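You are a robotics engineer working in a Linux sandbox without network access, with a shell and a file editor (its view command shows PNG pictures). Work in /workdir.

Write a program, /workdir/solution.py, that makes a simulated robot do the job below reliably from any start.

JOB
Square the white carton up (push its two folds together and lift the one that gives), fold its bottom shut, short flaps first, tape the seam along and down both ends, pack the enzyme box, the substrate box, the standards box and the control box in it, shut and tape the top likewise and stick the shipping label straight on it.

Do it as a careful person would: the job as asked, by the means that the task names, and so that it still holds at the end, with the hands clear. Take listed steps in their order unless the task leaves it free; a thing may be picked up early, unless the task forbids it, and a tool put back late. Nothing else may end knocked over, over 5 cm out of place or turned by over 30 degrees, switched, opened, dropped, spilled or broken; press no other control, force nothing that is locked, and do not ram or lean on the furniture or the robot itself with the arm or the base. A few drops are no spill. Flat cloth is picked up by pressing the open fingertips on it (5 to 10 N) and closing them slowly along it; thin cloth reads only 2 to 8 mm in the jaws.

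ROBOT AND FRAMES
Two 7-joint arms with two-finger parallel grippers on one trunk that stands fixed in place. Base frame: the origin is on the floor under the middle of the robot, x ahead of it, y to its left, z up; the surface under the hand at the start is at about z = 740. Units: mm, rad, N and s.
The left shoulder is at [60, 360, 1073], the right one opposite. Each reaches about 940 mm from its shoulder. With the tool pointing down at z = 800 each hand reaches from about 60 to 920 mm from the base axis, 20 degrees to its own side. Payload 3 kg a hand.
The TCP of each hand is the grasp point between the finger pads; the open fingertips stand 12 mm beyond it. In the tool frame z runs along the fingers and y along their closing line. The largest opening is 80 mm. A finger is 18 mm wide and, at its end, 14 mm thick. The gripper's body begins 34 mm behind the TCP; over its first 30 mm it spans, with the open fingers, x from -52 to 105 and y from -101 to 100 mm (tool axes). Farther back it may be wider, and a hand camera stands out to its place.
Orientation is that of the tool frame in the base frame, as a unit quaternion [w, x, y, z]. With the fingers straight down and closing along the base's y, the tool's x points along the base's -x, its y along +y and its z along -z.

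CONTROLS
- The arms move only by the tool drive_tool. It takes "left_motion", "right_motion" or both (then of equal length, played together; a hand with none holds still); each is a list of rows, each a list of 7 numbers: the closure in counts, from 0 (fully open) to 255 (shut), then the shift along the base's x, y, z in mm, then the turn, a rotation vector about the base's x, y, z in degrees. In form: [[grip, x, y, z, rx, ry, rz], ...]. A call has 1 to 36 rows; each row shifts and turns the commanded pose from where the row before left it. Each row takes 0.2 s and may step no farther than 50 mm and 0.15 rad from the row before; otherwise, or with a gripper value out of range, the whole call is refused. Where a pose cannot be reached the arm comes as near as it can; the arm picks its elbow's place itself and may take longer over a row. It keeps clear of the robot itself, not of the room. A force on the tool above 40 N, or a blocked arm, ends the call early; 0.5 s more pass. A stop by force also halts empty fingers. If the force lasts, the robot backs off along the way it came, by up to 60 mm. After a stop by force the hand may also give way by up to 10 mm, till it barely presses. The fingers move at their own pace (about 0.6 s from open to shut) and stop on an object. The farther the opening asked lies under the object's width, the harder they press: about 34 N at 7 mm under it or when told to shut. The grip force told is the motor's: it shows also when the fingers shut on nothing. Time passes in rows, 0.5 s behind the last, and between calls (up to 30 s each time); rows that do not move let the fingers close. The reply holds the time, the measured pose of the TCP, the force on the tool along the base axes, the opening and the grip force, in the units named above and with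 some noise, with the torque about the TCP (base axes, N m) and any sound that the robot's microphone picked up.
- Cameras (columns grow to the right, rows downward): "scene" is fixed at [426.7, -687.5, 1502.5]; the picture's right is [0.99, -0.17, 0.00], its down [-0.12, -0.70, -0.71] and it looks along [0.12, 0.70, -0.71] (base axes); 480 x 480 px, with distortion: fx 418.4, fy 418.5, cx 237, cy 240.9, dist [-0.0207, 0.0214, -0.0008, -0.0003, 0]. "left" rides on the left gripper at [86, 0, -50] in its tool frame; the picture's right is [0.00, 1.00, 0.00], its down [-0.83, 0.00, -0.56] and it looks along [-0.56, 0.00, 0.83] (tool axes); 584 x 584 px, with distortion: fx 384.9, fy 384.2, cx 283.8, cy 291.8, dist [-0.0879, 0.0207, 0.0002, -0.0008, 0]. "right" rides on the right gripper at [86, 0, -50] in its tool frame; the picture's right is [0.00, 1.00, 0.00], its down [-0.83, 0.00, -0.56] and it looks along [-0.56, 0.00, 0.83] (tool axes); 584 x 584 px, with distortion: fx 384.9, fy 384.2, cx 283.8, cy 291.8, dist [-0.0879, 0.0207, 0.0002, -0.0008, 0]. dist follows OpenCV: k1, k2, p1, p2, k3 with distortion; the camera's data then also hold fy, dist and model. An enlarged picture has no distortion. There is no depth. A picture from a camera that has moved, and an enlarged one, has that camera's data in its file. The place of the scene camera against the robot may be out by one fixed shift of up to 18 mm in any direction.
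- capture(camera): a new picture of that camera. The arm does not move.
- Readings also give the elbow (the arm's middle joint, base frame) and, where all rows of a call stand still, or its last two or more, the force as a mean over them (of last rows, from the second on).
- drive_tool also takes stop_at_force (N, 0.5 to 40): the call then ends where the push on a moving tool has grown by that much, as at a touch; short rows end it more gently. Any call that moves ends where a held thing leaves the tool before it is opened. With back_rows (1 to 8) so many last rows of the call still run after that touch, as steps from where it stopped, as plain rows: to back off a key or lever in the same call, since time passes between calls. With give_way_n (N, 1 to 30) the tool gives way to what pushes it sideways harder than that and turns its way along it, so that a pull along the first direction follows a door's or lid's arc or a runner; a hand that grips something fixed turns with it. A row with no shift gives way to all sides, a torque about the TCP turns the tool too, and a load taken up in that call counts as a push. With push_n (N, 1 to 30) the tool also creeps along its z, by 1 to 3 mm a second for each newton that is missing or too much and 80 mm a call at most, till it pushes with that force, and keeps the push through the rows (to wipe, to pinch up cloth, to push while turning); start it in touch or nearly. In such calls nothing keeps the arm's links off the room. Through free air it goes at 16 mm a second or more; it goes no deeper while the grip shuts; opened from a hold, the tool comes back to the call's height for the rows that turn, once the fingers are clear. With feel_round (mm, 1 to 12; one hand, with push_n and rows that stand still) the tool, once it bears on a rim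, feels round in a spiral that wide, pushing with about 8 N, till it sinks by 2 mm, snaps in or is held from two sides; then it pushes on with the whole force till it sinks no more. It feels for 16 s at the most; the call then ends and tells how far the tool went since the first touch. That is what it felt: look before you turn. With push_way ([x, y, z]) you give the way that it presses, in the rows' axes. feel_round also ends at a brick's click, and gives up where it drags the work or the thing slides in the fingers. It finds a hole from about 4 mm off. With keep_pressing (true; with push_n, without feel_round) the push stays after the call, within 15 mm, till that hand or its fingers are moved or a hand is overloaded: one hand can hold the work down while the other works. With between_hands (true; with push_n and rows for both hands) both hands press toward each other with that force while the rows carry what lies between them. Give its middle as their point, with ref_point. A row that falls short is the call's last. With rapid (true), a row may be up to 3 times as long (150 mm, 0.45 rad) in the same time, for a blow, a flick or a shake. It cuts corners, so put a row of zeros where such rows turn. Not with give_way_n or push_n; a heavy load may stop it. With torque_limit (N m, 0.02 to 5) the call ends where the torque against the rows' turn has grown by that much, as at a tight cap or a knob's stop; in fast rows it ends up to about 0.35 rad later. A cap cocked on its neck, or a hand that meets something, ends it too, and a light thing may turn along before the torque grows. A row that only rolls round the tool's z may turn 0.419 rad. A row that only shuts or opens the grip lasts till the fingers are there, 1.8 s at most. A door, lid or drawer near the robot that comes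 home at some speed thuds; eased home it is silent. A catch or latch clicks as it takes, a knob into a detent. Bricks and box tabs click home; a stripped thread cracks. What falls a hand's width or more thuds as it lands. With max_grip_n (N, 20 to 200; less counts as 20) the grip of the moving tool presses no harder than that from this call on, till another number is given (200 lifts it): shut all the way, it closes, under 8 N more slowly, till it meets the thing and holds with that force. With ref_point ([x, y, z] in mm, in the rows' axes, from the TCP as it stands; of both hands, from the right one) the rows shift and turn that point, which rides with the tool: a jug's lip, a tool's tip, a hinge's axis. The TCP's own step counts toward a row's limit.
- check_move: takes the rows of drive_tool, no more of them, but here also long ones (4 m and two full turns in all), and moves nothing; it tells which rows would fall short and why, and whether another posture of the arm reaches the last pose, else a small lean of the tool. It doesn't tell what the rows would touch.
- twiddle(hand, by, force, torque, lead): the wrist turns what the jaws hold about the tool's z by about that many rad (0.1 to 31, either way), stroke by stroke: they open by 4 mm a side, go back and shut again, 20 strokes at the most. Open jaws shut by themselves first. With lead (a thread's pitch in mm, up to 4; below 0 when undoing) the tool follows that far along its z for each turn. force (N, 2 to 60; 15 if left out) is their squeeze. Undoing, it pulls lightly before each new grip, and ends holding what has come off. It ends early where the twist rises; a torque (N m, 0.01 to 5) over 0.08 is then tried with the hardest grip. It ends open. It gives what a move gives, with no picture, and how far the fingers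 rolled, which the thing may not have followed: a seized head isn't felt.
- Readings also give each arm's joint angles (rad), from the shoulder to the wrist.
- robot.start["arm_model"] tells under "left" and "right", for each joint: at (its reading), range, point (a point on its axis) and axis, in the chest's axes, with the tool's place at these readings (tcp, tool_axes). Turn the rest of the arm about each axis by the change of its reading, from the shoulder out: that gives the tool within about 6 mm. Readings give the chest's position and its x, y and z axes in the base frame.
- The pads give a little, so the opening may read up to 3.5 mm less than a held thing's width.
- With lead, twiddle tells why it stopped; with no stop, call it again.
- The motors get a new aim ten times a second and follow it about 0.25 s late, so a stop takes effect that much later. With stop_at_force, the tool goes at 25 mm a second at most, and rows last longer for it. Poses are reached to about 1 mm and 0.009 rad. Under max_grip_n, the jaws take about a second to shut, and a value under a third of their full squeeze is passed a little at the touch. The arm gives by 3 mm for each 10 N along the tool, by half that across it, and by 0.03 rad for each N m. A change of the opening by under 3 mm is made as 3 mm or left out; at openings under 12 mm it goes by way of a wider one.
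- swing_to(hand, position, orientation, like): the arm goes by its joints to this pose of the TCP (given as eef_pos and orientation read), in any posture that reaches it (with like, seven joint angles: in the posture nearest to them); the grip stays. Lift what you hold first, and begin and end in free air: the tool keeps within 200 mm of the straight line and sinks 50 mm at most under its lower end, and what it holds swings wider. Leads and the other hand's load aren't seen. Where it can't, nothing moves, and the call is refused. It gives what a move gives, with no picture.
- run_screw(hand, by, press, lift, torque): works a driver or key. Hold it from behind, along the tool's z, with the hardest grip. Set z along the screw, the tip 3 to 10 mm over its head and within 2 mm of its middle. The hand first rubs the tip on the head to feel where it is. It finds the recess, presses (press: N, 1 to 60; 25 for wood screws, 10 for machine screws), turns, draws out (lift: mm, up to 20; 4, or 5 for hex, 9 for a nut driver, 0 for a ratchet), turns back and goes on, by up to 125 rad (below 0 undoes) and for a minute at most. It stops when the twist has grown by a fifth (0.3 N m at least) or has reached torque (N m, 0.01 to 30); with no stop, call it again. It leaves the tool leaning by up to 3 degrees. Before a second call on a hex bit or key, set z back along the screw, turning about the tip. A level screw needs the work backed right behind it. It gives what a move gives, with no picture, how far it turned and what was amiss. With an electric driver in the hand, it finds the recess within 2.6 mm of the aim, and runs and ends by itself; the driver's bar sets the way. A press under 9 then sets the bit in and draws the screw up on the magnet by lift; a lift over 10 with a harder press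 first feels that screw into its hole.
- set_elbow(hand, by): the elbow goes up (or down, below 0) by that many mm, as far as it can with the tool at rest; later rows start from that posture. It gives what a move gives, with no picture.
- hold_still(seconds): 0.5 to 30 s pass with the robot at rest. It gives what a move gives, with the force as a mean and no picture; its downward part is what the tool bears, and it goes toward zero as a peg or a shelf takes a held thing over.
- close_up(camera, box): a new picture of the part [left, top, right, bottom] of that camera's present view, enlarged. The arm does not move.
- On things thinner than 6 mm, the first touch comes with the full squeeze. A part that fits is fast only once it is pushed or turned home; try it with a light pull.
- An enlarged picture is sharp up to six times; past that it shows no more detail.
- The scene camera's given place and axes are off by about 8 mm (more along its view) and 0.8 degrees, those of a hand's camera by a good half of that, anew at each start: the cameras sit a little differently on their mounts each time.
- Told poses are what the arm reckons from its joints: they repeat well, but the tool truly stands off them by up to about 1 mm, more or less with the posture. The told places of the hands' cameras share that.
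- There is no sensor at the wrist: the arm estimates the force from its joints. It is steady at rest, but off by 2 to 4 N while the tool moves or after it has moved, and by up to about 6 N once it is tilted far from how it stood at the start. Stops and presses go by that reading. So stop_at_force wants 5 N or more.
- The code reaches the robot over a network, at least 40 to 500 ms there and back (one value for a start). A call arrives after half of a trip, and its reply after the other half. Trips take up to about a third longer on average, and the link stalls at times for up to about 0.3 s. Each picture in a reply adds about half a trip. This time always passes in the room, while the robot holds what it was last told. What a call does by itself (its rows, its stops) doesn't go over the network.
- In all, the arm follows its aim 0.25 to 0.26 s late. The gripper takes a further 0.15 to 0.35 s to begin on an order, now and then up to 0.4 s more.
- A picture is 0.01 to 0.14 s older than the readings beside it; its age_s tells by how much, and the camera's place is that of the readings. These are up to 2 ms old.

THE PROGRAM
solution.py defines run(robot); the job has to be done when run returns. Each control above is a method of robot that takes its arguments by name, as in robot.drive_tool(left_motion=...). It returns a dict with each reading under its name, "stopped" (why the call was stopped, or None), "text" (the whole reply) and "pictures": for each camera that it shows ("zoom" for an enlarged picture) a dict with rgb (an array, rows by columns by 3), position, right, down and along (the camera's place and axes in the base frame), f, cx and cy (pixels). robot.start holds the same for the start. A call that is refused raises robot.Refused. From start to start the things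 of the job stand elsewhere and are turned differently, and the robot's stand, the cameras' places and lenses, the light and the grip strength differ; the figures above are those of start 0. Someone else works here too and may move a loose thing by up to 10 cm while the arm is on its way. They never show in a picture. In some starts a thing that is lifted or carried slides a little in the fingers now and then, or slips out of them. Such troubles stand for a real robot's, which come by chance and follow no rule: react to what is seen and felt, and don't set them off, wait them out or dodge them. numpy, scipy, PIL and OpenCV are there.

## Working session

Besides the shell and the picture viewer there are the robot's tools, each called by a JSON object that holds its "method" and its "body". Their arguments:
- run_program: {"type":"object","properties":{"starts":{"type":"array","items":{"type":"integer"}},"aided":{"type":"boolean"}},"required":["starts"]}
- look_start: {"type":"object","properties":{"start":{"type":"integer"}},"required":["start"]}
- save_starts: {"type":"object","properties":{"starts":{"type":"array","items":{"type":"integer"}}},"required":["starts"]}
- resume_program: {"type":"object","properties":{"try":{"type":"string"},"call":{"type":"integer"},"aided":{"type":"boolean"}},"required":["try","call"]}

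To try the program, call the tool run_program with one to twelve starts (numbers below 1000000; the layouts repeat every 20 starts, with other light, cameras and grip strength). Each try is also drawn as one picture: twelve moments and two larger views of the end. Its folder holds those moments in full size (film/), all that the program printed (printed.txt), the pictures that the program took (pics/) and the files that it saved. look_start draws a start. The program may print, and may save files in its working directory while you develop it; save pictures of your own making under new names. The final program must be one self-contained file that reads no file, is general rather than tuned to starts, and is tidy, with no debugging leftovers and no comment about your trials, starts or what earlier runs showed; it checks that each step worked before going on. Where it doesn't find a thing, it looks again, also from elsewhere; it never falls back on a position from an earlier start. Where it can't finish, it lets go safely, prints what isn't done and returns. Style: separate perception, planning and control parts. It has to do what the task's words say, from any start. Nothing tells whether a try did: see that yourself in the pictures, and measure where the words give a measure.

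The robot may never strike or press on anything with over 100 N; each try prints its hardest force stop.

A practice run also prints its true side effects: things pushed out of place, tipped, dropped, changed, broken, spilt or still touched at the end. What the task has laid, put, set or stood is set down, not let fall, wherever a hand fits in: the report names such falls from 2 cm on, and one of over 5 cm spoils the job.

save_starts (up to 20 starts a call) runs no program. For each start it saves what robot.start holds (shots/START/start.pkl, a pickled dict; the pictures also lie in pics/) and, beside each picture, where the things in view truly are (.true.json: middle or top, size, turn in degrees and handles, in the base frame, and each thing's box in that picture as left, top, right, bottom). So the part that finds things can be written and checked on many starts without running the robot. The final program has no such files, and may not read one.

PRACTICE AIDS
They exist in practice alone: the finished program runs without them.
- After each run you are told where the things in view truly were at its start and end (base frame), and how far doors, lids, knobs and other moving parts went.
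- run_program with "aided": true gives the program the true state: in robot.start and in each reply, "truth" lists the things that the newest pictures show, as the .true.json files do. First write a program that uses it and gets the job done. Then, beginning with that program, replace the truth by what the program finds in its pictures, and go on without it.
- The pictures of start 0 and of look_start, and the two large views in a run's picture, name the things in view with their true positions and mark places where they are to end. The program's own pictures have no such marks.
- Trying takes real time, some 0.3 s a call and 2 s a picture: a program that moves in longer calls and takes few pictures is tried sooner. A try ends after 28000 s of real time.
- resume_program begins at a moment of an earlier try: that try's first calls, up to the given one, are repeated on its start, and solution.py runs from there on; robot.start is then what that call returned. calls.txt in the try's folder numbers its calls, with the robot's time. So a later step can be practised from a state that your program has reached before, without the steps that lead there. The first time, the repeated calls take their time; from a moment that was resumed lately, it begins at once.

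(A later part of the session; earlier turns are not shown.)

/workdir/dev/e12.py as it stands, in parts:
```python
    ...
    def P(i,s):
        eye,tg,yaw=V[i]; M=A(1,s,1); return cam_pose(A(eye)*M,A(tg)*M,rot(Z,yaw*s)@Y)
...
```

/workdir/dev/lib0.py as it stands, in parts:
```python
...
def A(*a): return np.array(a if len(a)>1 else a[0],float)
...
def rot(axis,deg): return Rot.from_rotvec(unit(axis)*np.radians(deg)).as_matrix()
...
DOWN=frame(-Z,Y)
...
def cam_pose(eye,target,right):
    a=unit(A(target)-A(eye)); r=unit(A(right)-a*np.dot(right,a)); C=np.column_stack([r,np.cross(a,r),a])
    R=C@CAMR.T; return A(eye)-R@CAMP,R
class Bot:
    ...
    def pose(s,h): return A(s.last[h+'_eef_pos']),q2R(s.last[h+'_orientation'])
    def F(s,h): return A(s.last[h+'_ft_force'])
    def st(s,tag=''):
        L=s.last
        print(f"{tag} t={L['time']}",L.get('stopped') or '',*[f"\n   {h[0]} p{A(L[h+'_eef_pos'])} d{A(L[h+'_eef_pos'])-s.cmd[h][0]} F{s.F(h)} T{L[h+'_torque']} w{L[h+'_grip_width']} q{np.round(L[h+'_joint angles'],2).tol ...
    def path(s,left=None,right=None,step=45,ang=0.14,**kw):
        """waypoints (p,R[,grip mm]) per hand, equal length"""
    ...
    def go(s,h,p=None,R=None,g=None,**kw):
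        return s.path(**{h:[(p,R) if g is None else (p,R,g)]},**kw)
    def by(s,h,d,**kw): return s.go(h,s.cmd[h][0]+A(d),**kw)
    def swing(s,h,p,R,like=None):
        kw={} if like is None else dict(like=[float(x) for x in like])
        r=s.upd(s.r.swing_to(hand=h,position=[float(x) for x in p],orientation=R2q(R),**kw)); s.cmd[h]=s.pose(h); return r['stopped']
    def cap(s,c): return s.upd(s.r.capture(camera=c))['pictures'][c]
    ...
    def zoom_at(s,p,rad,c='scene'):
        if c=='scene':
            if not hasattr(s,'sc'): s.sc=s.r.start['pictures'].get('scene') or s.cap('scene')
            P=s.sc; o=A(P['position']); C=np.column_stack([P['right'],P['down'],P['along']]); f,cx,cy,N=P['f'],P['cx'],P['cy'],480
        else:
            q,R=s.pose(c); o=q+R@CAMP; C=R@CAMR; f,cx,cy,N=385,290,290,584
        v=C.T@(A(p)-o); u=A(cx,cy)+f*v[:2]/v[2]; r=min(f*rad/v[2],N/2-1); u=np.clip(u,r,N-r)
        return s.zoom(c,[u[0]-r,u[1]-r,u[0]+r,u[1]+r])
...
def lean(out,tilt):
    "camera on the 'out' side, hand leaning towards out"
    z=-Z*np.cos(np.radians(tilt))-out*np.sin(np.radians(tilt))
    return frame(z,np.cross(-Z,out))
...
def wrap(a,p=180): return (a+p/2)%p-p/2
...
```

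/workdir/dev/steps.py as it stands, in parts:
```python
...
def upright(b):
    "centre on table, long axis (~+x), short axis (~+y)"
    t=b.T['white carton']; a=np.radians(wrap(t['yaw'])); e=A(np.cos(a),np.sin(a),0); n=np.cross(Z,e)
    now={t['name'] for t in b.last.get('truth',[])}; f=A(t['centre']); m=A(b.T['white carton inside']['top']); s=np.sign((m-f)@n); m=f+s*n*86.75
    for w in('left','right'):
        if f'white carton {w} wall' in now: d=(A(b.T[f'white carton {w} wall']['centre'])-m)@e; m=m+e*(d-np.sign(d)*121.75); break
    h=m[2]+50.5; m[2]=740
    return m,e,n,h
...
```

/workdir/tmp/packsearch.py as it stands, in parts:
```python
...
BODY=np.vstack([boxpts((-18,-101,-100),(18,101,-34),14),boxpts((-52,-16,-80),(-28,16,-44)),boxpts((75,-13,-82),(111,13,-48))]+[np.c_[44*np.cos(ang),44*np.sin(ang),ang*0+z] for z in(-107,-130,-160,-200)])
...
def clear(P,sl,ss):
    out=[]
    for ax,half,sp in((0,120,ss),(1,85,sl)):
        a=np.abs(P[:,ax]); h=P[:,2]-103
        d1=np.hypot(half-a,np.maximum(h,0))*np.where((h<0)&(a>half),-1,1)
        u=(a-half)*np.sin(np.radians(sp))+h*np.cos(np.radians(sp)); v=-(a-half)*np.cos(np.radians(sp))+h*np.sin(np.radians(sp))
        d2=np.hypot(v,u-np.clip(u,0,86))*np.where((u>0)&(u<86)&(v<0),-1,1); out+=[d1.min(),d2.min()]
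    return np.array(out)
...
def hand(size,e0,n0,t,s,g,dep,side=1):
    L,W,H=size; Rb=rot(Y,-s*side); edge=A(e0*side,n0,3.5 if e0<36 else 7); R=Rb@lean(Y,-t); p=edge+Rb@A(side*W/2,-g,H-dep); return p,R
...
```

View /workdir/tmp/lay0.jpg

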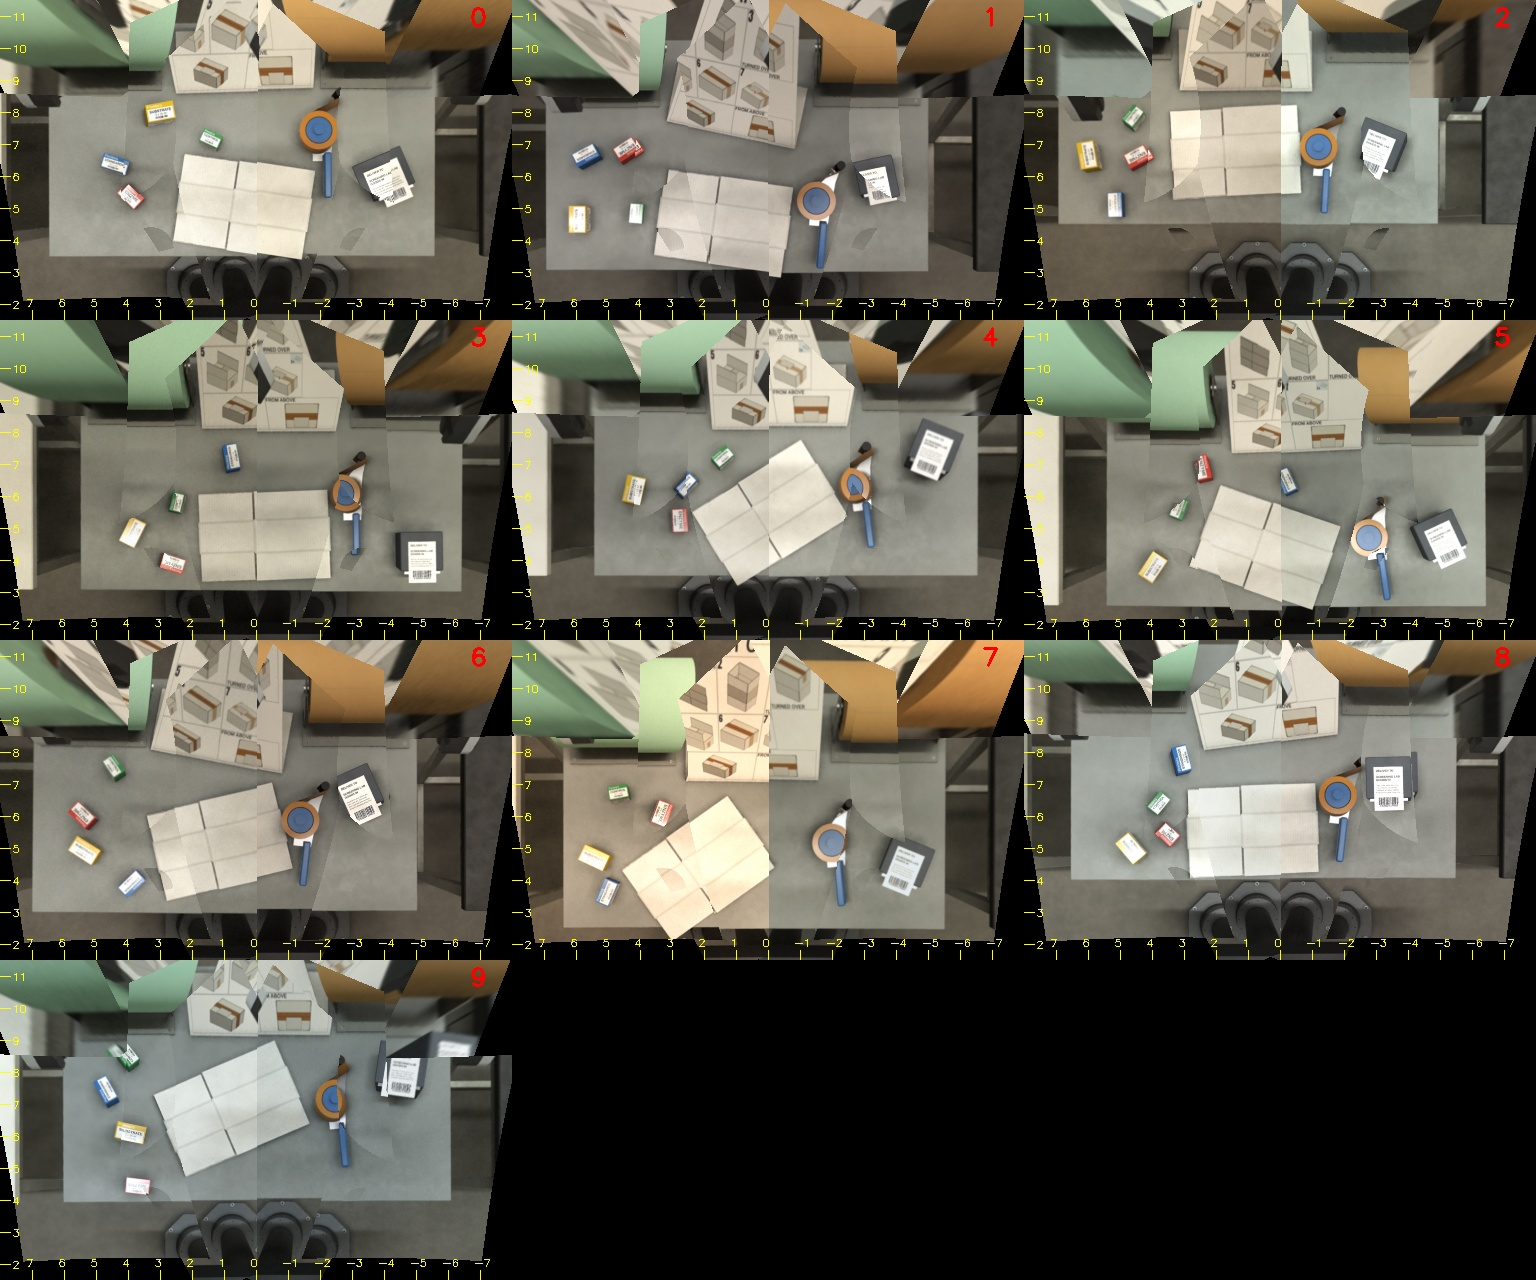

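View /workdir/tmp/lay1.jpg

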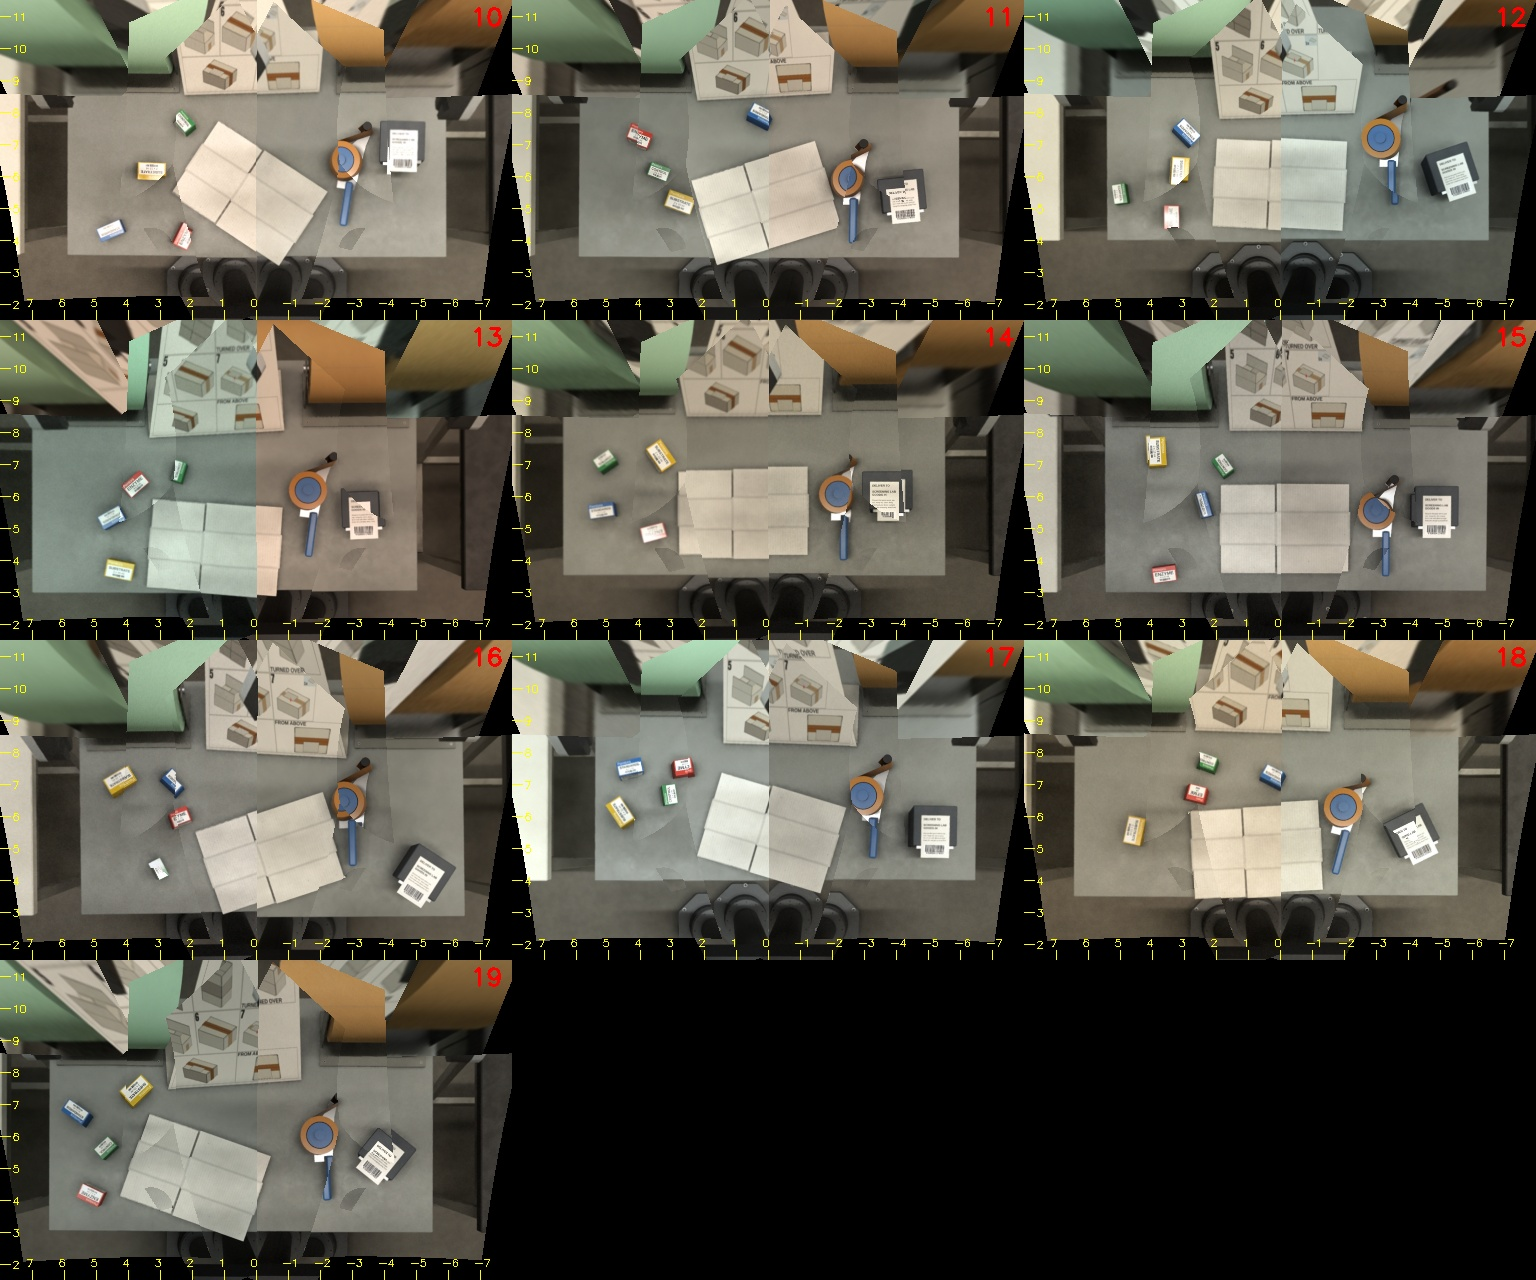

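```bash
cd /workdir && sed -i '/^for ss in/,$d' tmp/packsearch.py && cat >> tmp/packsearch.py <<'E'
for dep in (0,4):
  for name,size,e0,s in(('sub',(80,50,38),16,20),('sub',(80,50,38),22,25),('sub',(80,50,38),28,27),('enz',(70,45,36),22,25),('enz',(70,45,36),28,27),('std',(75,42,34),-12,0),('std',(75,42,34),2,12),('ctl',(60,40,32),2,12)):
    best=None
    for t in range(0,45,2):
        for nt in range(-6,30,2):
            p,R=hand(size,e0,nt,t,s,0,dep); P=p+BODY@R.T; c=clear(P,37,0)
            sc=c[2:].min()
            if best is None or sc>best[0]: best=(round(sc,1),t,nt,c,p,P[:,2].min().round(1))
    print(dep,name,e0,s,*best)
E
python3 tmp/packsearch.py
```

```text
0 sub 16 20 15.2 34 28 [ 4.8  5.8 17.6 15.2] [26.5 28.  47.8] 30.2
0 sub 22 25 13.6 32 22 [ 9.8  8.  14.2 13.6] [28.6 22.  48.5] 23.3
0 sub 28 27 12.6 32 22 [10.5  5.7 13.9 12.6] [33.  22.  48.7] 20.0
0 enz 22 25 11.9 32 22 [ 9.8  9.4 13.8 11.9] [27.2 22.  45.6] 20.4
0 enz 28 27 10.8 32 22 [ 9.2  7.1 13.8 10.8] [31.7 22.  45.8] 17.1
0 std -12 0 14.6 34 28 [10.  10.  17.5 14.6] [ 9.  28.  37.5] 44.9
0 std 2 12 14.6 34 28 [ 9.5 14.1 17.5 14.6] [15.5 28.  41.1] 37.8
0 ctl 2 12 13.3 34 28 [10.1 15.2 16.6 13.3] [14.9 28.  39. ] 35.7
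4 sub 16 20 13.3 32 22 [ 3.8  5.8 13.9 13.3] [27.9 22.  44. ] 27.6
4 sub 22 25 11.5 32 22 [ 6.7  6.3 13.8 11.5] [30.3 22.  44.9] 19.7
4 sub 28 27 10.4 32 22 [ 6.5  3.9 13.8 10.4] [34.8 22.  45.1] 16.5
4 enz 22 25 9.7 32 22 [ 7.7  7.8 13.5  9.7] [28.9 22.  42. ] 16.8
4 enz 28 27 8.7 30 16 [ 6.6  5.8 10.2  8.7] [33.5 16.  42.2] 14.6
4 std -12 0 12.3 30 18 [10.  10.  12.3 12.3] [ 9.  18.  33.5] 45.6
4 std 2 12 12.2 34 28 [ 8.7 14.1 14.9 12.2] [16.3 28.  37.2] 33.9
4 ctl 2 12 10.9 34 28 [ 9.2 15.2 12.9 10.9] [15.7 28.  35. ] 31.8
```

```bash
cd /workdir && cat > dev/e13.py <<'E'
SIZE=dict(enzyme=(70,45,36),substrate=(80,50,38),standards=(75,42,34),control=(60,40,32))
def bs(b,nm,tag):
    b.cap('left'); t=b.T[nm+' box']; m,e,n,h=upright(b); d=A(t['centre'])-m
    print(nm,tag,A(d@e,d@n,d[2]),t['yaw'],t['tilt'],'m',m,'F',b.F('left'),b.last['left_grip_width'],np.round(b.last['left_joint angles'],1),b.pose('left')[0]-b.cmd['left'][0])
def pack(b,nm,side,row,nc,C):
    m,e,n,h=C; L,W,H=SIZE[nm]; t=b.T[nm+' box']; c=A(t['centre']); c[2]=740+H; T=33; nt=25; off=abs(nc)-nt
    Ry=lambda yaw:lean(rot(Z,yaw)@-X,-T)
    y1=-90*side+np.degrees(np.arctan2(e[1],e[0])); y0=wrap(t['yaw']); R=Ry(y0); p=c-off*(rot(Z,y0)@-X)-Z*2
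    b.path(left=[(p+Z*250,R,W+24),(p+Z*60,R)]); b.path(left=[(p,R),(p,R)],step=15); b.path(left=[(p,R,0)]*2); b.path(left=[(p+Z*30,R)],step=10); bs(b,nm,'held')
    s=27 if row==1 else 0; Rb=rot(n,-s); Rf=Rb@Ry(y1)
    pf=m+e*30+n*side*nt+Z*4.5+Rb@(e*W/2+Z*(H-2)) if row==1 else m-e*13+n*side*nt+Z*(4+H-2)
    pin=pf-e*(12 if row==1 else -13)
    top=pin.copy(); top[2]=740+250
    b.path(left=[(p+Z*220,R),(top,Ry(y1)),(top,Rf)],step=35); bs(b,nm,'over')
    b.path(left=[(pin+Z*35,Rf)],step=15); bs(b,nm,'in')
    b.path(left=[(pf+Z*22,Rf),(pf,Rf)],step=5); bs(b,nm,'down')
    b.path(left=[(pf,Rf,W+9)]*3); bs(b,nm,'open')
    b.path(left=[(pf+Z*22-e*(8 if row==1 else 0),Rf),(pin+Z*35,Rf)],step=8); b.path(left=[(top,Rf)],step=25); bs(b,nm,'out')
    b.path(left=[(top+n*250+Z*30,DOWN)]); b.cap('left')
def run(robot):
    b=Bot(robot); b.cap('scene'); b.cap('left'); C=upright(b); print(C); b.st()
    b.swing('right',(420,-450,1080),DOWN,like=(0,-.2,0,2.3,0,1,0))
    pack(b,'substrate',-1,1,38,C); pack(b,'enzyme',1,1,43,C); pack(b,'control',1,2,42,C); pack(b,'standards',-1,2,38,C)
E
./mk lib0.py steps.py e13.py
```

```text
(no output)
```

{"method": "resume_program", "body": {"try": "029_start12", "call": 191, "aided": true}}

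```text
start 12: the program crashed; ended at 459 s after 2 calls; force stops 0; side effects: none; picture: runs/033_start12/film.png
truly, at the start (base frame, mm): white carton middle [581.0, 90.0, 742.0], turned -93.0 degrees; enzyme box middle [472.0, 345.0, 758.0], turned 0.0 degrees; white carton inside top [537.0, 92.0, 828.0], turned -93.0 degrees; substrate box middle [620.0, 319.0, 759.0], turned 176.0 degrees; standards box middle [734.0, 297.0, 757.0], turned 45.0 degrees; control box middle [542.0, 499.0, 756.0], turned -172.0 degrees; white carton back top flap middle [666.0, -85.0, 752.0], turned to 0.0 degrees (shut 90.0, open 0.0); white carton back wall middle [572.0, -80.0, 752.0], turned to 178.0 degrees (shut 90.0, open 0.0); leaflet middle [885.0, -17.0, 873.0], turned -89.0 degrees; blue tape gun middle [664.0, -334.0, 769.0], turned 0.0 degrees; white carton left bottom flap middle [494.0, 130.0, 749.0], turned to 0.0 degrees (shut 90.0, open 0.0); white carton left wall middle [583.0, 125.0, 749.0], turned to 2.0 degrees (shut 90.0, open 0.0); white carton back bottom flap middle [478.0, -75.0, 752.0], turned to 0.0 degrees (shut 90.0, open 0.0); white carton front bottom flap middle [488.0, 95.0, 742.0], turned to 0.0 degrees (shut 90.0, open 0.0); white carton front top flap middle [675.0, 85.0, 742.0], turned to 0.0 degrees (shut 90.0, open 0.0); white carton left top flap middle [673.0, 120.0, 749.0], turned to 0.0 degrees (shut 90.0, open 0.0)
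truly, at the end (base frame, mm): white carton middle [538.0, 139.0, 792.0], turned 0.0 degrees; enzyme box middle [551.0, 520.0, 758.0], turned 0.0 degrees; white carton inside top [539.0, 52.0, 748.0], turned 0.0 degrees; substrate box middle [640.0, 520.0, 759.0], turned -180.0 degrees; standards box middle [729.0, 520.0, 757.0], turned 0.0 degrees; control box middle [460.0, 520.0, 756.0], turned -180.0 degrees; shipping label middle [581.0, -517.0, 815.0], turned -72.0 degrees; white carton back top flap middle [543.0, -61.0, 877.0], turned to -37.1 degrees (shut 90.0, open 0.0); white carton front top flap middle [538.0, 165.0, 877.0], turned to -37.2 degrees (shut 90.0, open 0.0); white carton back wall middle [542.0, -35.0, 792.0], turned to 91.3 degrees (shut 90.0, open 0.0); white carton left top flap middle [418.0, 51.0, 882.0], turned to -0.1 degrees (shut 90.0, open 0.0); blue tape gun middle [667.0, -337.0, 769.0], turned 0.0 degrees; white carton right top flap middle [662.0, 52.0, 882.0], turned to 0.2 degrees (shut 90.0, open 0.0); label feeder middle [606.0, -508.0, 777.0], turned -72.0 degrees; white carton left wall middle [419.0, 51.0, 792.0], turned to 88.7 degrees (shut 90.0, open 0.0); white carton back bottom flap middle [542.0, 8.0, 742.0], turned to 90.0 degrees (shut 90.0, open 0.0)
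truly, parts that move: white carton back top flap turns from 90 (shut) to 0 (open) degrees: 0 at the start, -37.1 to 0 on the way, -37.1 at the end; white carton back wall turns from 90 (shut) to 0 (open) degrees: 178 at the start, 91.3 to 178 on the way, 91.3 at the end; white carton left bottom flap turns from 90 (shut) to 0 (open) degrees: 0 at the start, 0 to 92.8 on the way, 90 at the end; white carton left wall turns from 90 (shut) to 0 (open) degrees: 2 at the start, 2 to 88.7 on the way, 88.7 at the end; white carton back bottom flap turns from 90 (shut) to 0 (open) degrees: 0 at the start, 0 to 90.1 on the way, 90 at the end; white carton front bottom flap turns from 90 (shut) to 0 (open) degrees: 0 at the start, 0 to 90.4 on the way, 90.3 at the end; white carton front top flap turns from 90 (shut) to 0 (open) degrees: 0 at the start, -71.4 to 1.9 on the way, -37.2 at the end; white carton left top flap turns from 90 (shut) to 0 (open) degrees: 0 at the start, -0.1 to 0 on the way, -0.1 at the end
Traceback (most recent call last):
  File "solution.py", line 205, in run
    b=Bot(robot); b.cap('scene'); b.cap('left'); C=upright(b); print(C); b.st()
                                                   ~~~~~~~^^^
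  File "solution.py", line 142, in upright
    now={t['name'] for t in b.last.get('truth',[])}; f=A(t['centre']); m=A(b.T['white carton inside']['top']); s=np.sign((m-f)@n); m=f+s*n*86.75
                                                                           ~~~^^^^^^^^^^^^^^^^^^^^^^^
KeyError: 'white carton inside'
```

```bash
cd /workdir && ./p | cut -c1-220; F=left N=28 ./v 7 220
```

```text
Traceback (most recent call last):
  File "solution.py", line 205, in run
    b=Bot(robot); b.cap('scene'); b.cap('left'); C=upright(b); print(C); b.st()
                                                   ~~~~~~~^^^
  File "solution.py", line 142, in upright
    now={t['name'] for t in b.last.get('truth',[])}; f=A(t['centre']); m=A(b.T['white carton inside']['top']); s=np.sign((m-f)@n); m=f+s*n*86.75
                                                                           ~~~^^^^^^^^^^^^^^^^^^^^^^^
KeyError: 'white carton inside'
```

View /workdir/tmp/m1.jpg

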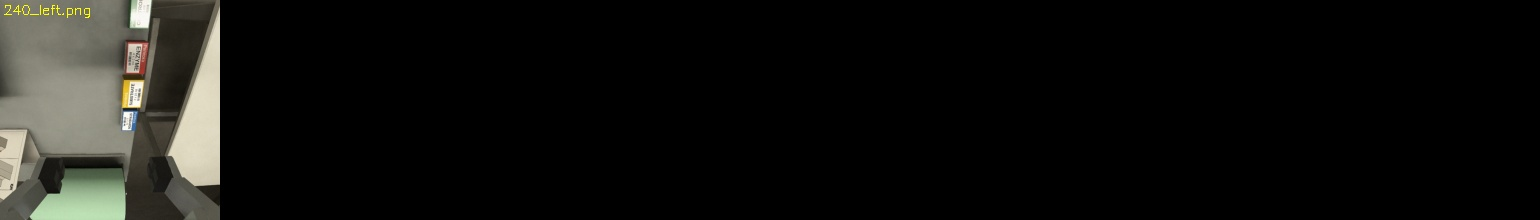

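```bash
cd /workdir && cat > dev/up2.py <<'E'
def upright(b):
    t=b.T['white carton']; a=np.radians(wrap(t['yaw'])); e=A(np.cos(a),np.sin(a),0); n=np.cross(Z,e)
    m=A(t['centre'])-n*86.75+e*2; m[2]=740
    return m,e,n,842.75
E
./mk lib0.py steps.py up2.py e13.py
```

```text
(no output)
```

{"method": "resume_program", "body": {"try": "029_start12", "call": 191, "aided": true}}

```text
start 12: the program ran to its end; ended at 577 s after 75 calls; force stops 0; side effects: substrate box was let fall 3 cm into its place; picture: runs/034_start12/film.png
truly, at the start (base frame, mm): white carton middle [581.0, 90.0, 742.0], turned -93.0 degrees; enzyme box middle [472.0, 345.0, 758.0], turned 0.0 degrees; white carton inside top [537.0, 92.0, 828.0], turned -93.0 degrees; substrate box middle [620.0, 319.0, 759.0], turned 176.0 degrees; standards box middle [734.0, 297.0, 757.0], turned 45.0 degrees; control box middle [542.0, 499.0, 756.0], turned -172.0 degrees; white carton back top flap middle [666.0, -85.0, 752.0], turned to 0.0 degrees (shut 90.0, open 0.0); white carton back wall middle [572.0, -80.0, 752.0], turned to 178.0 degrees (shut 90.0, open 0.0); leaflet middle [885.0, -17.0, 873.0], turned -89.0 degrees; blue tape gun middle [664.0, -334.0, 769.0], turned 0.0 degrees; white carton left bottom flap middle [494.0, 130.0, 749.0], turned to 0.0 degrees (shut 90.0, open 0.0); white carton left wall middle [583.0, 125.0, 749.0], turned to 2.0 degrees (shut 90.0, open 0.0); white carton back bottom flap middle [478.0, -75.0, 752.0], turned to 0.0 degrees (shut 90.0, open 0.0); white carton front bottom flap middle [488.0, 95.0, 742.0], turned to 0.0 degrees (shut 90.0, open 0.0); white carton front top flap middle [675.0, 85.0, 742.0],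 turned to 0.0 degrees (shut 90.0, open 0.0); white carton left top flap middle [673.0, 120.0, 749.0], turned to 0.0 degrees (shut 90.0, open 0.0)
truly, at the end (base frame, mm): white carton middle [537.0, 135.0, 792.0], turned -1.0 degrees; standards box middle [729.0, 520.0, 757.0], turned 0.0 degrees; shipping label middle [581.0, -517.0, 815.0], turned -72.0 degrees; label feeder middle [606.0, -508.0, 777.0], turned -72.0 degrees; blue tape gun middle [667.0, -337.0, 769.0], turned 0.0 degrees
truly, parts that move: white carton back top flap turns from 90 (shut) to 0 (open) degrees: 0 at the start, -37.1 to 0 on the way, -36.8 at the end; white carton back wall turns from 90 (shut) to 0 (open) degrees: 178 at the start, 91.3 to 178 on the way, 91.3 at the end; white carton left bottom flap turns from 90 (shut) to 0 (open) degrees: 0 at the start, 0 to 90 on the way, 89.9 at the end; white carton left wall turns from 90 (shut) to 0 (open) degrees: 2 at the start, 2 to 88.7 on the way, 88.7 at the end; white carton back bottom flap turns from 90 (shut) to 0 (open) degrees: 0 at the start, 0 to 90 on the way, 90 at the end; white carton front bottom flap turns from 90 (shut) to 0 (open) degrees: 0 at the start, 0 to 90.3 on the way, 90.2 at the end; white carton front top flap turns from 90 (shut) to 0 (open) degrees: 0 at the start, -37.2 to 0 on the way, -36.9 at the end; white carton left top flap turns from 90 (shut) to 0 (open) degrees: 0 at the start, -0.1 to 6.7 on the way, 5.5 at the end
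7.7 471.5  48. ] 0.0 1 m [540.5  47.3 740. ] F [ 0.   0.  -1.8] 43.8 [-0.9  0.9  0.8  1.8 -0.6  1.4  0.2] [-0.5 -0.2 -0.5]
enzyme over [ 29.3  47.2 236. ] -90.0 27 m [540.5  47.3 740. ] F [-1.   1.8 -1.1] 43.8 [-0.3  0.5  1.2  2.  -1.2  1.5 -0.1] [-0.6 -0.8  0. ]
enzyme in [30.3 47.2 66. ] -90.0 27 m [540.5  47.3 740. ] F [-1.3  0.4 -0.4] 43.8 [-0.1  0.8  0.9  2.  -1.4  1.4  0.2] [-0.3 -0.8  0.3]
enzyme down [42.3 47.  32. ] -90.0 27 m [540.5  47.3 740. ] F [-2.   1.2  2.8] 43.8 [-0.1  0.9  0.9  1.9 -1.5  1.4  0.2] [-0.1 -1.   1.2]
enzyme open [45.3 45.9 25. ] -94.0 0 m [540.5  47.3 740. ] F [-0.5  0.6  0.8] 53.8 [-0.1  0.9  0.9  1.9 -1.5  1.4  0.2] [-0.3 -1.8  0.5]
enzyme out [47.  45.8 25. ] -95.0 0 m [541.   48.2 740. ] F [-1.2  0.7 -0.5] 53.8 [-0.3  0.5  1.2  2.  -1.2  1.5 -0.1] [-0.6 -1.  -0.1]
control held [-81.  469.8  46. ] 180.0 0 m [541.   48.2 740. ] F [ 0.1 -1.9 -0.4] 39.5 [-1.3  0.8  1.   2.1 -0.8  1.4  0.3] [-1.  -1.7  0.3]
control over [ -2.   43.8 236. ] 90.0 1 m [541.   48.2 740. ] F [-1.3 -0.3  0.9] 39.5 [-0.3  0.8  1.3  1.8 -1.   1.7 -0.4] [-1.2 -2.3  0.2]
control in [-2.  43.8 55. ] 90.0 1 m [541.   48.2 740. ] F [0.1 1.3 0.4] 39.5 [-0.2  1.   1.   1.8 -1.2  1.6 -0.2] [-1.  -2.   0.8]
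control down [-14.   41.8  27. ] 90.0 0 m [540.   48.2 740. ] F [-6.4  3.  18.4] 39.5 [-0.2  1.   1.   1.8 -1.2  1.5 -0.2] [-1.4 -3.5  7.4]
control open [-13.   41.8  20. ] 91.0 0 m [539.   48.2 740. ] F [-0.2  0.4  0.4] 49.5 [-0.2  1.   1.   1.8 -1.2  1.5 -0.2] [-1.2 -3.8  8.4]
control out [-13.2  41.5  20. ] 91.0 0 m [537.5  48.2 740. ] F [-1.5  1.   0.3] 49.5 [-0.3  0.7  1.3  1.8 -1.   1.7 -0.4] [-0.5 -1.   0.8]
standards held [183.3 475.   17. ] 0.0 0 m [537.5  48.2 740. ] F [-0.6  0.3 -2.1] 0.0 [-0.5  1.1  0.9  0.7 -0.7  2.1  0. ] [-22.9 -23.2 190.2]
standards over [183.3 475.   17. ] 0.0 0 m [537.5  48.2 740. ] F [-1.  -1.2 -0.1] 0.0 [-0.4  1.1  0.8  0.4 -0.7  2.2 -0.1] [177.2 468.9  44. ]
standards in [183.3 475.   17. ] 0.0 0 m [537.5  48.2 740. ] F [-0.7 -1.  -1. ] 0.0 [-0.6  1.2  0.8  1.  -0.7  1.8  0.1] [176.5 468.4  44.8]
standards down [183.3 475.   17. ] 0.0 0 m [537.5  48.2 740. ] F [-0.1 -1.5  2.8] 0.0 [-0.6  1.2  0.8  1.1 -0.7  1.7  0.1] [177.1 468.1  44.5]
standards open [183.3 475.   17. ] 0.0 0 m [537.5  48.2 740. ] F [-0.2 -1.4  2.7] 51.2 [-0.6  1.2  0.8  1.1 -0.7  1.7  0.1] [177.  467.9  44.4]
standards out [183.3 475.   17. ] 0.0 0 m [537.5  48.2 740. ] F [ 2.5  0.6 -0.2] 51.2 [-0.4  1.1  0.7  0.5 -0.6  2.1 -0.1] [176.6 469.1  44.7]
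```

```bash
cd /workdir && F=left N=28 ./v 7 220
```

```text
(no output)
```

View /workdir/tmp/m1.jpg

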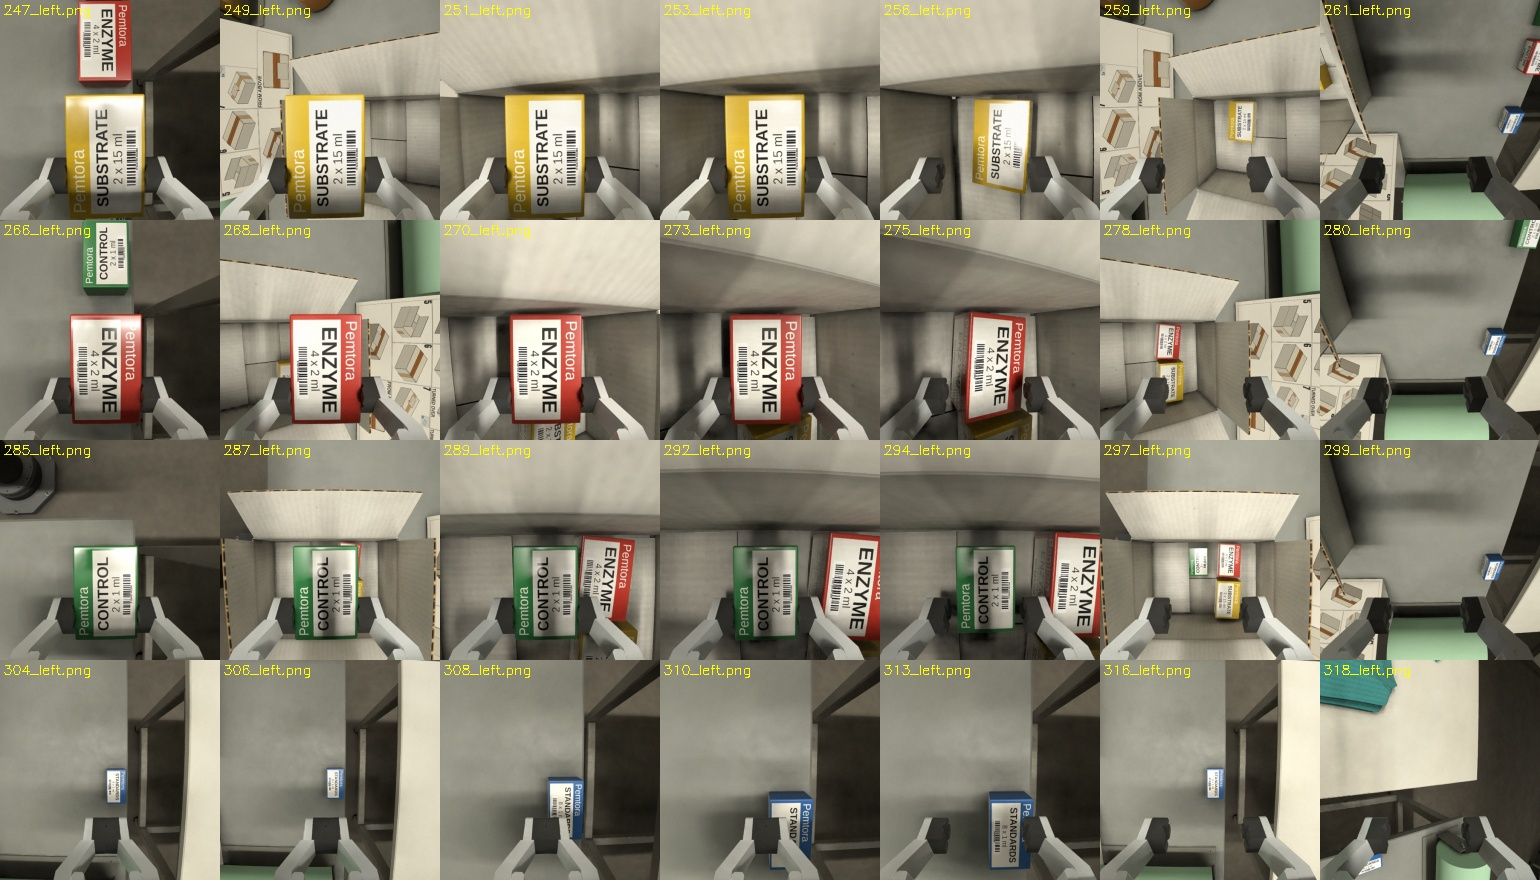

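```bash
cd /workdir && ./p | cut -c1-220 | head -12; python3 -c "
import pickle,json
d=pickle.load(open('shots/12/start.pkl','rb')); print(json.dumps(d['arm_model']['left'])); print(json.dumps(d['arm_model']['right'])[:400])"
```

```text
(array([540. ,  52.2, 740. ]), array([1., 0., 0.]), array([0., 1., 0.]), 842.75)
 t=458.2  
   l p[ 551.8  450.9 1049.7] d[0. 0. 0.] F[ 0.8 -0.1 -1. ] T[-0.17, 0.12, -0.1] w59.8 q[-1.02, -0.18, 0.81, 2.26, 0.15, 1.0, -0.3] 
   r p[ 500.8 -249.4 1100.3] d[0. 0. 0.] F[-0.6 -1.5  0. ] T[0.11, -0.01, 0.02] w60.0 q[1.13, -0.45, -0.79, 2.31, -0.34, 1.17, 0.52]
substrate held [ 99.  467.8  49. ] -180.0 0 m [540.   52.2 740. ] F [-0.7 -1.3 -2.8] 48.8 [-0.6  1.   0.6  1.3 -0.6  1.6  0.1] [-0.5  0.2 -0.1]
substrate over [ 32.  -39.2 235. ] -90.0 27 m [540.   52.2 740. ] F [ 0.9 -0.9 -3. ] 48.8 [-0.5  0.3  1.2  2.4  0.7 -0.   1.3] [-0.  -0.6  0.8]
STOP stopped in row 12 (left hand): the arm was blocked (hand on something outside); the commanded pose is now the measured one ('left', array([567.9,  25.6, 843.2]))
substrate in [ 36.  -38.2  88. ] -90.0 28 m [540.   50.2 740. ] F [ 1.6 -1.6 -3.3] 48.8 [-0.3  0.8  1.   2.3  0.5 -0.4  1.1] [0. 0. 0.]
STOP stopped in row 3 (left hand): the arm was blocked (hand on something outside); the commanded pose is now the measured one ('left', array([571. ,  25.5, 842.3]))
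substrate down [ 47.  -38.2  87. ] -89.0 28 m [532.   50.2 740. ] F [-3.   0.9 -1.3] 48.8 [-0.3  0.8  1.   2.3  0.5 -0.4  1.1] [0. 0. 0.]
STOP stopped in row 2 (left hand): the arm was blocked (hand on something outside); the commanded pose is now the measured one ('left', array([574.1,  24.4, 845.3]))
substrate open [ 51.8 -37.2  51. ] -92.0 9 m [532.5  48.3 740. ] F [-4.  -0.2 -3.1] 58.8 [-0.3  0.8  1.   2.3  0.5 -0.4  1.1] [0. 0. 0.]
{"at": [0.03089, -0.3187, 0.01745, 2.49146, 0.00698, 0.96848, 0.04381], "range": [[-2.86234, 2.86234], [-1.72788, 1.72788], [-2.86234, 2.86234], [0.10472, 3.03687], [-2.86234, 2.86234], [-0.57596, 3.12414], [-3.64774, 2.07694]], "point": [[60.0, 360.0, 0.0], [60.0, 360.0, 0.0], [-39.0, 363.1, 300.1], [39.3, 359.2, 325.9], [402.1, 342.8, 176.5], [402.1, 342.8, 176.5], [490.1, 338.9, 69.5]], "axis": [[0.0, 0.0, -1.0], [0.0308, 0.9995, 0.0], [0.3132, -0.0097, -0.9497], [0.0474, 0.9989, 0.0055], [-0.8234, 0.036, 0.5663], [0.0434, 0.9991, -0.0003], [-0.0003, 0.0003, 1.0]], "slides": [false, false, false, false, false, false, false], "tcp": [490.1, 338.9, -30.5], "tool_axes": [[-1.0, -0.0004, -0.0003], [-0.0004, 1.0, -0.0003], [0.0003, -0.0003, -1.0]]}
{"at": [0.2536, 0.32812, 0.08849, 1.63485, -0.03107, 1.18002, 0.34924], "range": [[-2.86234, 2.86234], [-1.72788, 1.72788], [-2.86234, 2.86234], [0.10472, 3.03687], [-2.86234, 2.86234], [-0.57596, 3.12414], [-3.64774, 2.07694]], "point": [[60.0, -360.0, 0.0], [60.0, -360.0, 0.0], [158.6, -334.4, 299.1], [232.1, -307.9, 272.7], [596.1, -178.1, 202.6], [596.1, -178.1, 202.6], [678.8, -148.0, 95.6]],
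```

```bash
cd /workdir && grep -n "" runs/034_start12/calls.txt | sed -n '195,204p;236,246p' | cut -c1-110; cat > dev/e14.py <<'E'
def run(robot):
    b=Bot(robot); b.st(); b.zoom_at((540,30,880),220)
    b.go('right',*cam_pose((330,-330,930),(540,0,880),A(1,-.6,0))); b.cap('right')
    b.go('right',*cam_pose((640,-330,960),(540,0,880),A(1,.3,0))); b.cap('right'); b.st()
    b.by('left',-Z*1); b.st(); b.by('left',-Z*3); b.st()
E
./mk lib0.py e14.py
```

```text
195:195 465.6 s drive_tool
196:196 467.2 s drive_tool
197:197 469.4 s drive_tool
198:198 470.7 s drive_tool
199:199 470.9 s capture
200:200 476.7 s drive_tool
201:201 476.9 s capture
202:202 480.1 s drive_tool
203:203 480.3 s capture
204:204 481.6 s drive_tool
236:236 532.2 s drive_tool
237:237 532.4 s capture
238:238 535.9 s drive_tool
239:239 536.1 s capture
240:240 538.7 s drive_tool
241:241 538.9 s capture
242:242 541.6 s drive_tool
243:243 541.8 s capture
244:244 543.7 s drive_tool
245:245 546.0 s drive_tool
246:246 546.3 s capture
```

{"method": "resume_program", "body": {"try": "034_start12", "call": 243, "aided": true}}

```text
start 12: the program ran to its end; ended at 552 s after 8 calls; force stops 0; side effects: kit enzyme is still touched; substrate box was let fall 3 cm into its place; picture: runs/035_start12/film.png
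truly, at the start (base frame, mm): white carton middle [581.0, 90.0, 742.0], turned -93.0 degrees; enzyme box middle [472.0, 345.0, 758.0], turned 0.0 degrees; white carton inside top [537.0, 92.0, 828.0], turned -93.0 degrees; substrate box middle [620.0, 319.0, 759.0], turned 176.0 degrees; standards box middle [734.0, 297.0, 757.0], turned 45.0 degrees; control box middle [542.0, 499.0, 756.0], turned -172.0 degrees; white carton back top flap middle [666.0, -85.0, 752.0], turned to 0.0 degrees (shut 90.0, open 0.0); white carton back wall middle [572.0, -80.0, 752.0], turned to 178.0 degrees (shut 90.0, open 0.0); leaflet middle [885.0, -17.0, 873.0], turned -89.0 degrees; blue tape gun middle [664.0, -334.0, 769.0], turned 0.0 degrees; white carton left bottom flap middle [494.0, 130.0, 749.0], turned to 0.0 degrees (shut 90.0, open 0.0); white carton left wall middle [583.0, 125.0, 749.0], turned to 2.0 degrees (shut 90.0, open 0.0); white carton back bottom flap middle [478.0, -75.0, 752.0], turned to 0.0 degrees (shut 90.0, open 0.0); white carton front bottom flap middle [488.0, 95.0, 742.0], turned to 0.0 degrees (shut 90.0, open 0.0); white carton front top flap middle [675.0, 85.0, 742.0], turned to 0.0 degrees (shut 90.0, open 0.0); white carton left top flap middle [673.0, 120.0, 749.0], turned to 0.0 degrees (shut 90.0, open 0.0)
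truly, at the end (base frame, mm): white carton middle [536.0, 135.0, 792.0], turned -1.0 degrees; enzyme box middle [588.0, 92.0, 765.0], turned -91.0 degrees; white carton inside top [534.0, 48.0, 748.0], turned -1.0 degrees; substrate box middle [585.0, 10.0, 766.0], turned -94.0 degrees; standards box middle [729.0, 520.0, 757.0], turned 0.0 degrees; control box middle [524.0, 90.0, 760.0], turned 90.0 degrees; shipping label middle [581.0, -517.0, 815.0], turned -72.0 degrees; white carton front bottom flap middle [535.0, 92.0, 742.0], turned to 90.1 degrees (shut 90.0, open 0.0); white carton back bottom flap middle [537.0, 5.0, 742.0], turned to 90.0 degrees (shut 90.0, open 0.0); white carton left bottom flap middle [458.0, 50.0, 746.0], turned to 89.9 degrees (shut 90.0, open 0.0); white carton right bottom flap middle [615.0, 46.0, 745.0], turned to 89.8 degrees (shut 90.0, open 0.0); white carton back wall middle [537.0, -39.0, 792.0], turned to 91.3 degrees (shut 90.0, open 0.0); white carton left wall middle [414.0, 50.0, 792.0], turned to 88.7 degrees (shut 90.0, open 0.0); white carton front top flap middle [536.0, 161.0, 878.0], turned to -36.9 degrees (shut 90.0, open 0.0); white carton right wall middle [658.0, 46.0, 792.0], turned to 88.7 degrees (shut 90.0, open 0.0); white carton left top flap middle [419.0, 50.0, 882.0], turned to 5.5 degrees (shut 90.0, open 0.0)
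truly, parts that move: white carton back top flap turns from 90 (shut) to 0 (open) degrees: 0 at the start, -37.1 to 0 on the way, -36.8 at the end; white carton back wall turns from 90 (shut) to 0 (open) degrees: 178 at the start, 91.3 to 178 on the way, 91.3 at the end; white carton left bottom flap turns from 90 (shut) to 0 (open) degrees: 0 at the start, 0 to 90 on the way, 89.9 at the end; white carton left wall turns from 90 (shut) to 0 (open) degrees: 2 at the start, 2 to 88.7 on the way, 88.7 at the end; white carton back bottom flap turns from 90 (shut) to 0 (open) degrees: 0 at the start, 0 to 90 on the way, 90 at the end; white carton front bottom flap turns from 90 (shut) to 0 (open) degrees: 0 at the start, 0 to 90.3 on the way, 90.1 at the end; white carton front top flap turns from 90 (shut) to 0 (open) degrees: 0 at the start, -37.2 to 0 on the way, -36.9 at the end; white carton left top flap turns from 90 (shut) to 0 (open) degrees: 0 at the start, -0.1 to 6.7 on the way, 5.5 at the end
 t=541.8  
   l p[525.9  73.6 782.2] d[0. 0. 0.] F[-0.2  0.7  0.5] T[0.13, 0.03, -0.03] w49.5 q[-0.18, 1.03, 1.0, 1.84, -1.23, 1.5, -0.16] 
   r p[ 419.9 -449.8 1080.5] d[0. 0. 0.] F[-0.4 -0.2 -1.2] T[0.03, -0.01, -0.04] w60.0 q[-0.29, -0.56, 0.04, 2.59, 0.03, 1.11, -0.26]
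STOP stopped in row 4 (right hand): the arm was blocked (hand on something outside); the commanded pose is now the measured one ('right', array([ 442.2, -258.8,  891. ]))
 t=549.4 stopped in row 4 (right hand): the arm was blocked (hand on something outside); the commanded pose is now the measured one 
   l p[525.4  73.2 782.3] d[-0.5 -0.4  0.1] F[-0.7 -0.1 -0.3] T[0.12, -0.04, 0.0] w49.5 q[-0.18, 1.03, 1.0, 1.84, -1.22, 1.5, -0.16] 
   r p[ 442.2 -258.8  891. ] d[0. 0. 0.] F[-2.  -0.9 -0.5] T[-0.04, -0.05, -0.02] w60.0 q[-0.33, 0.67, -0.01, 2.48, 1.52, 2.01, -0.02]
 t=550.6  
   l p[525.4  73.1 782. ] d[-0.5 -0.5  0.8] F[-2.  -0.4  1.6] T[0.16, -0.2, -0.02] w49.5 q[-0.18, 1.03, 1.0, 1.84, -1.23, 1.5, -0.16] 
   r p[ 442.2 -258.7  891. ] d[0.  0.1 0. ] F[-2.  -0.9 -0.4] T[-0.05, -0.04, -0.03] w60.0 q[-0.33, 0.67, -0.01, 2.48, 1.52, 2.01, -0.02]
 t=551.5  
   l p[525.5  72.9 781.1] d[-0.4 -0.7  2.9] F[-2.6  1.6  8.5] T[0.01, -0.34, 0.11] w49.2 q[-0.17, 1.03, 0.99, 1.84, -1.23, 1.49, -0.15] 
   r p[ 442.  -258.6  891.1] d[-0.2  0.2  0.1] F[-2.1 -1.1 -0.4] T[-0.06, -0.03, -0.03] w60.0 q[-0.33, 0.67, -0.01, 2.48, 1.52, 2.01, -0.02]
```

```bash
cd /workdir && ./v 3 520
```

```text
(no output)
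```

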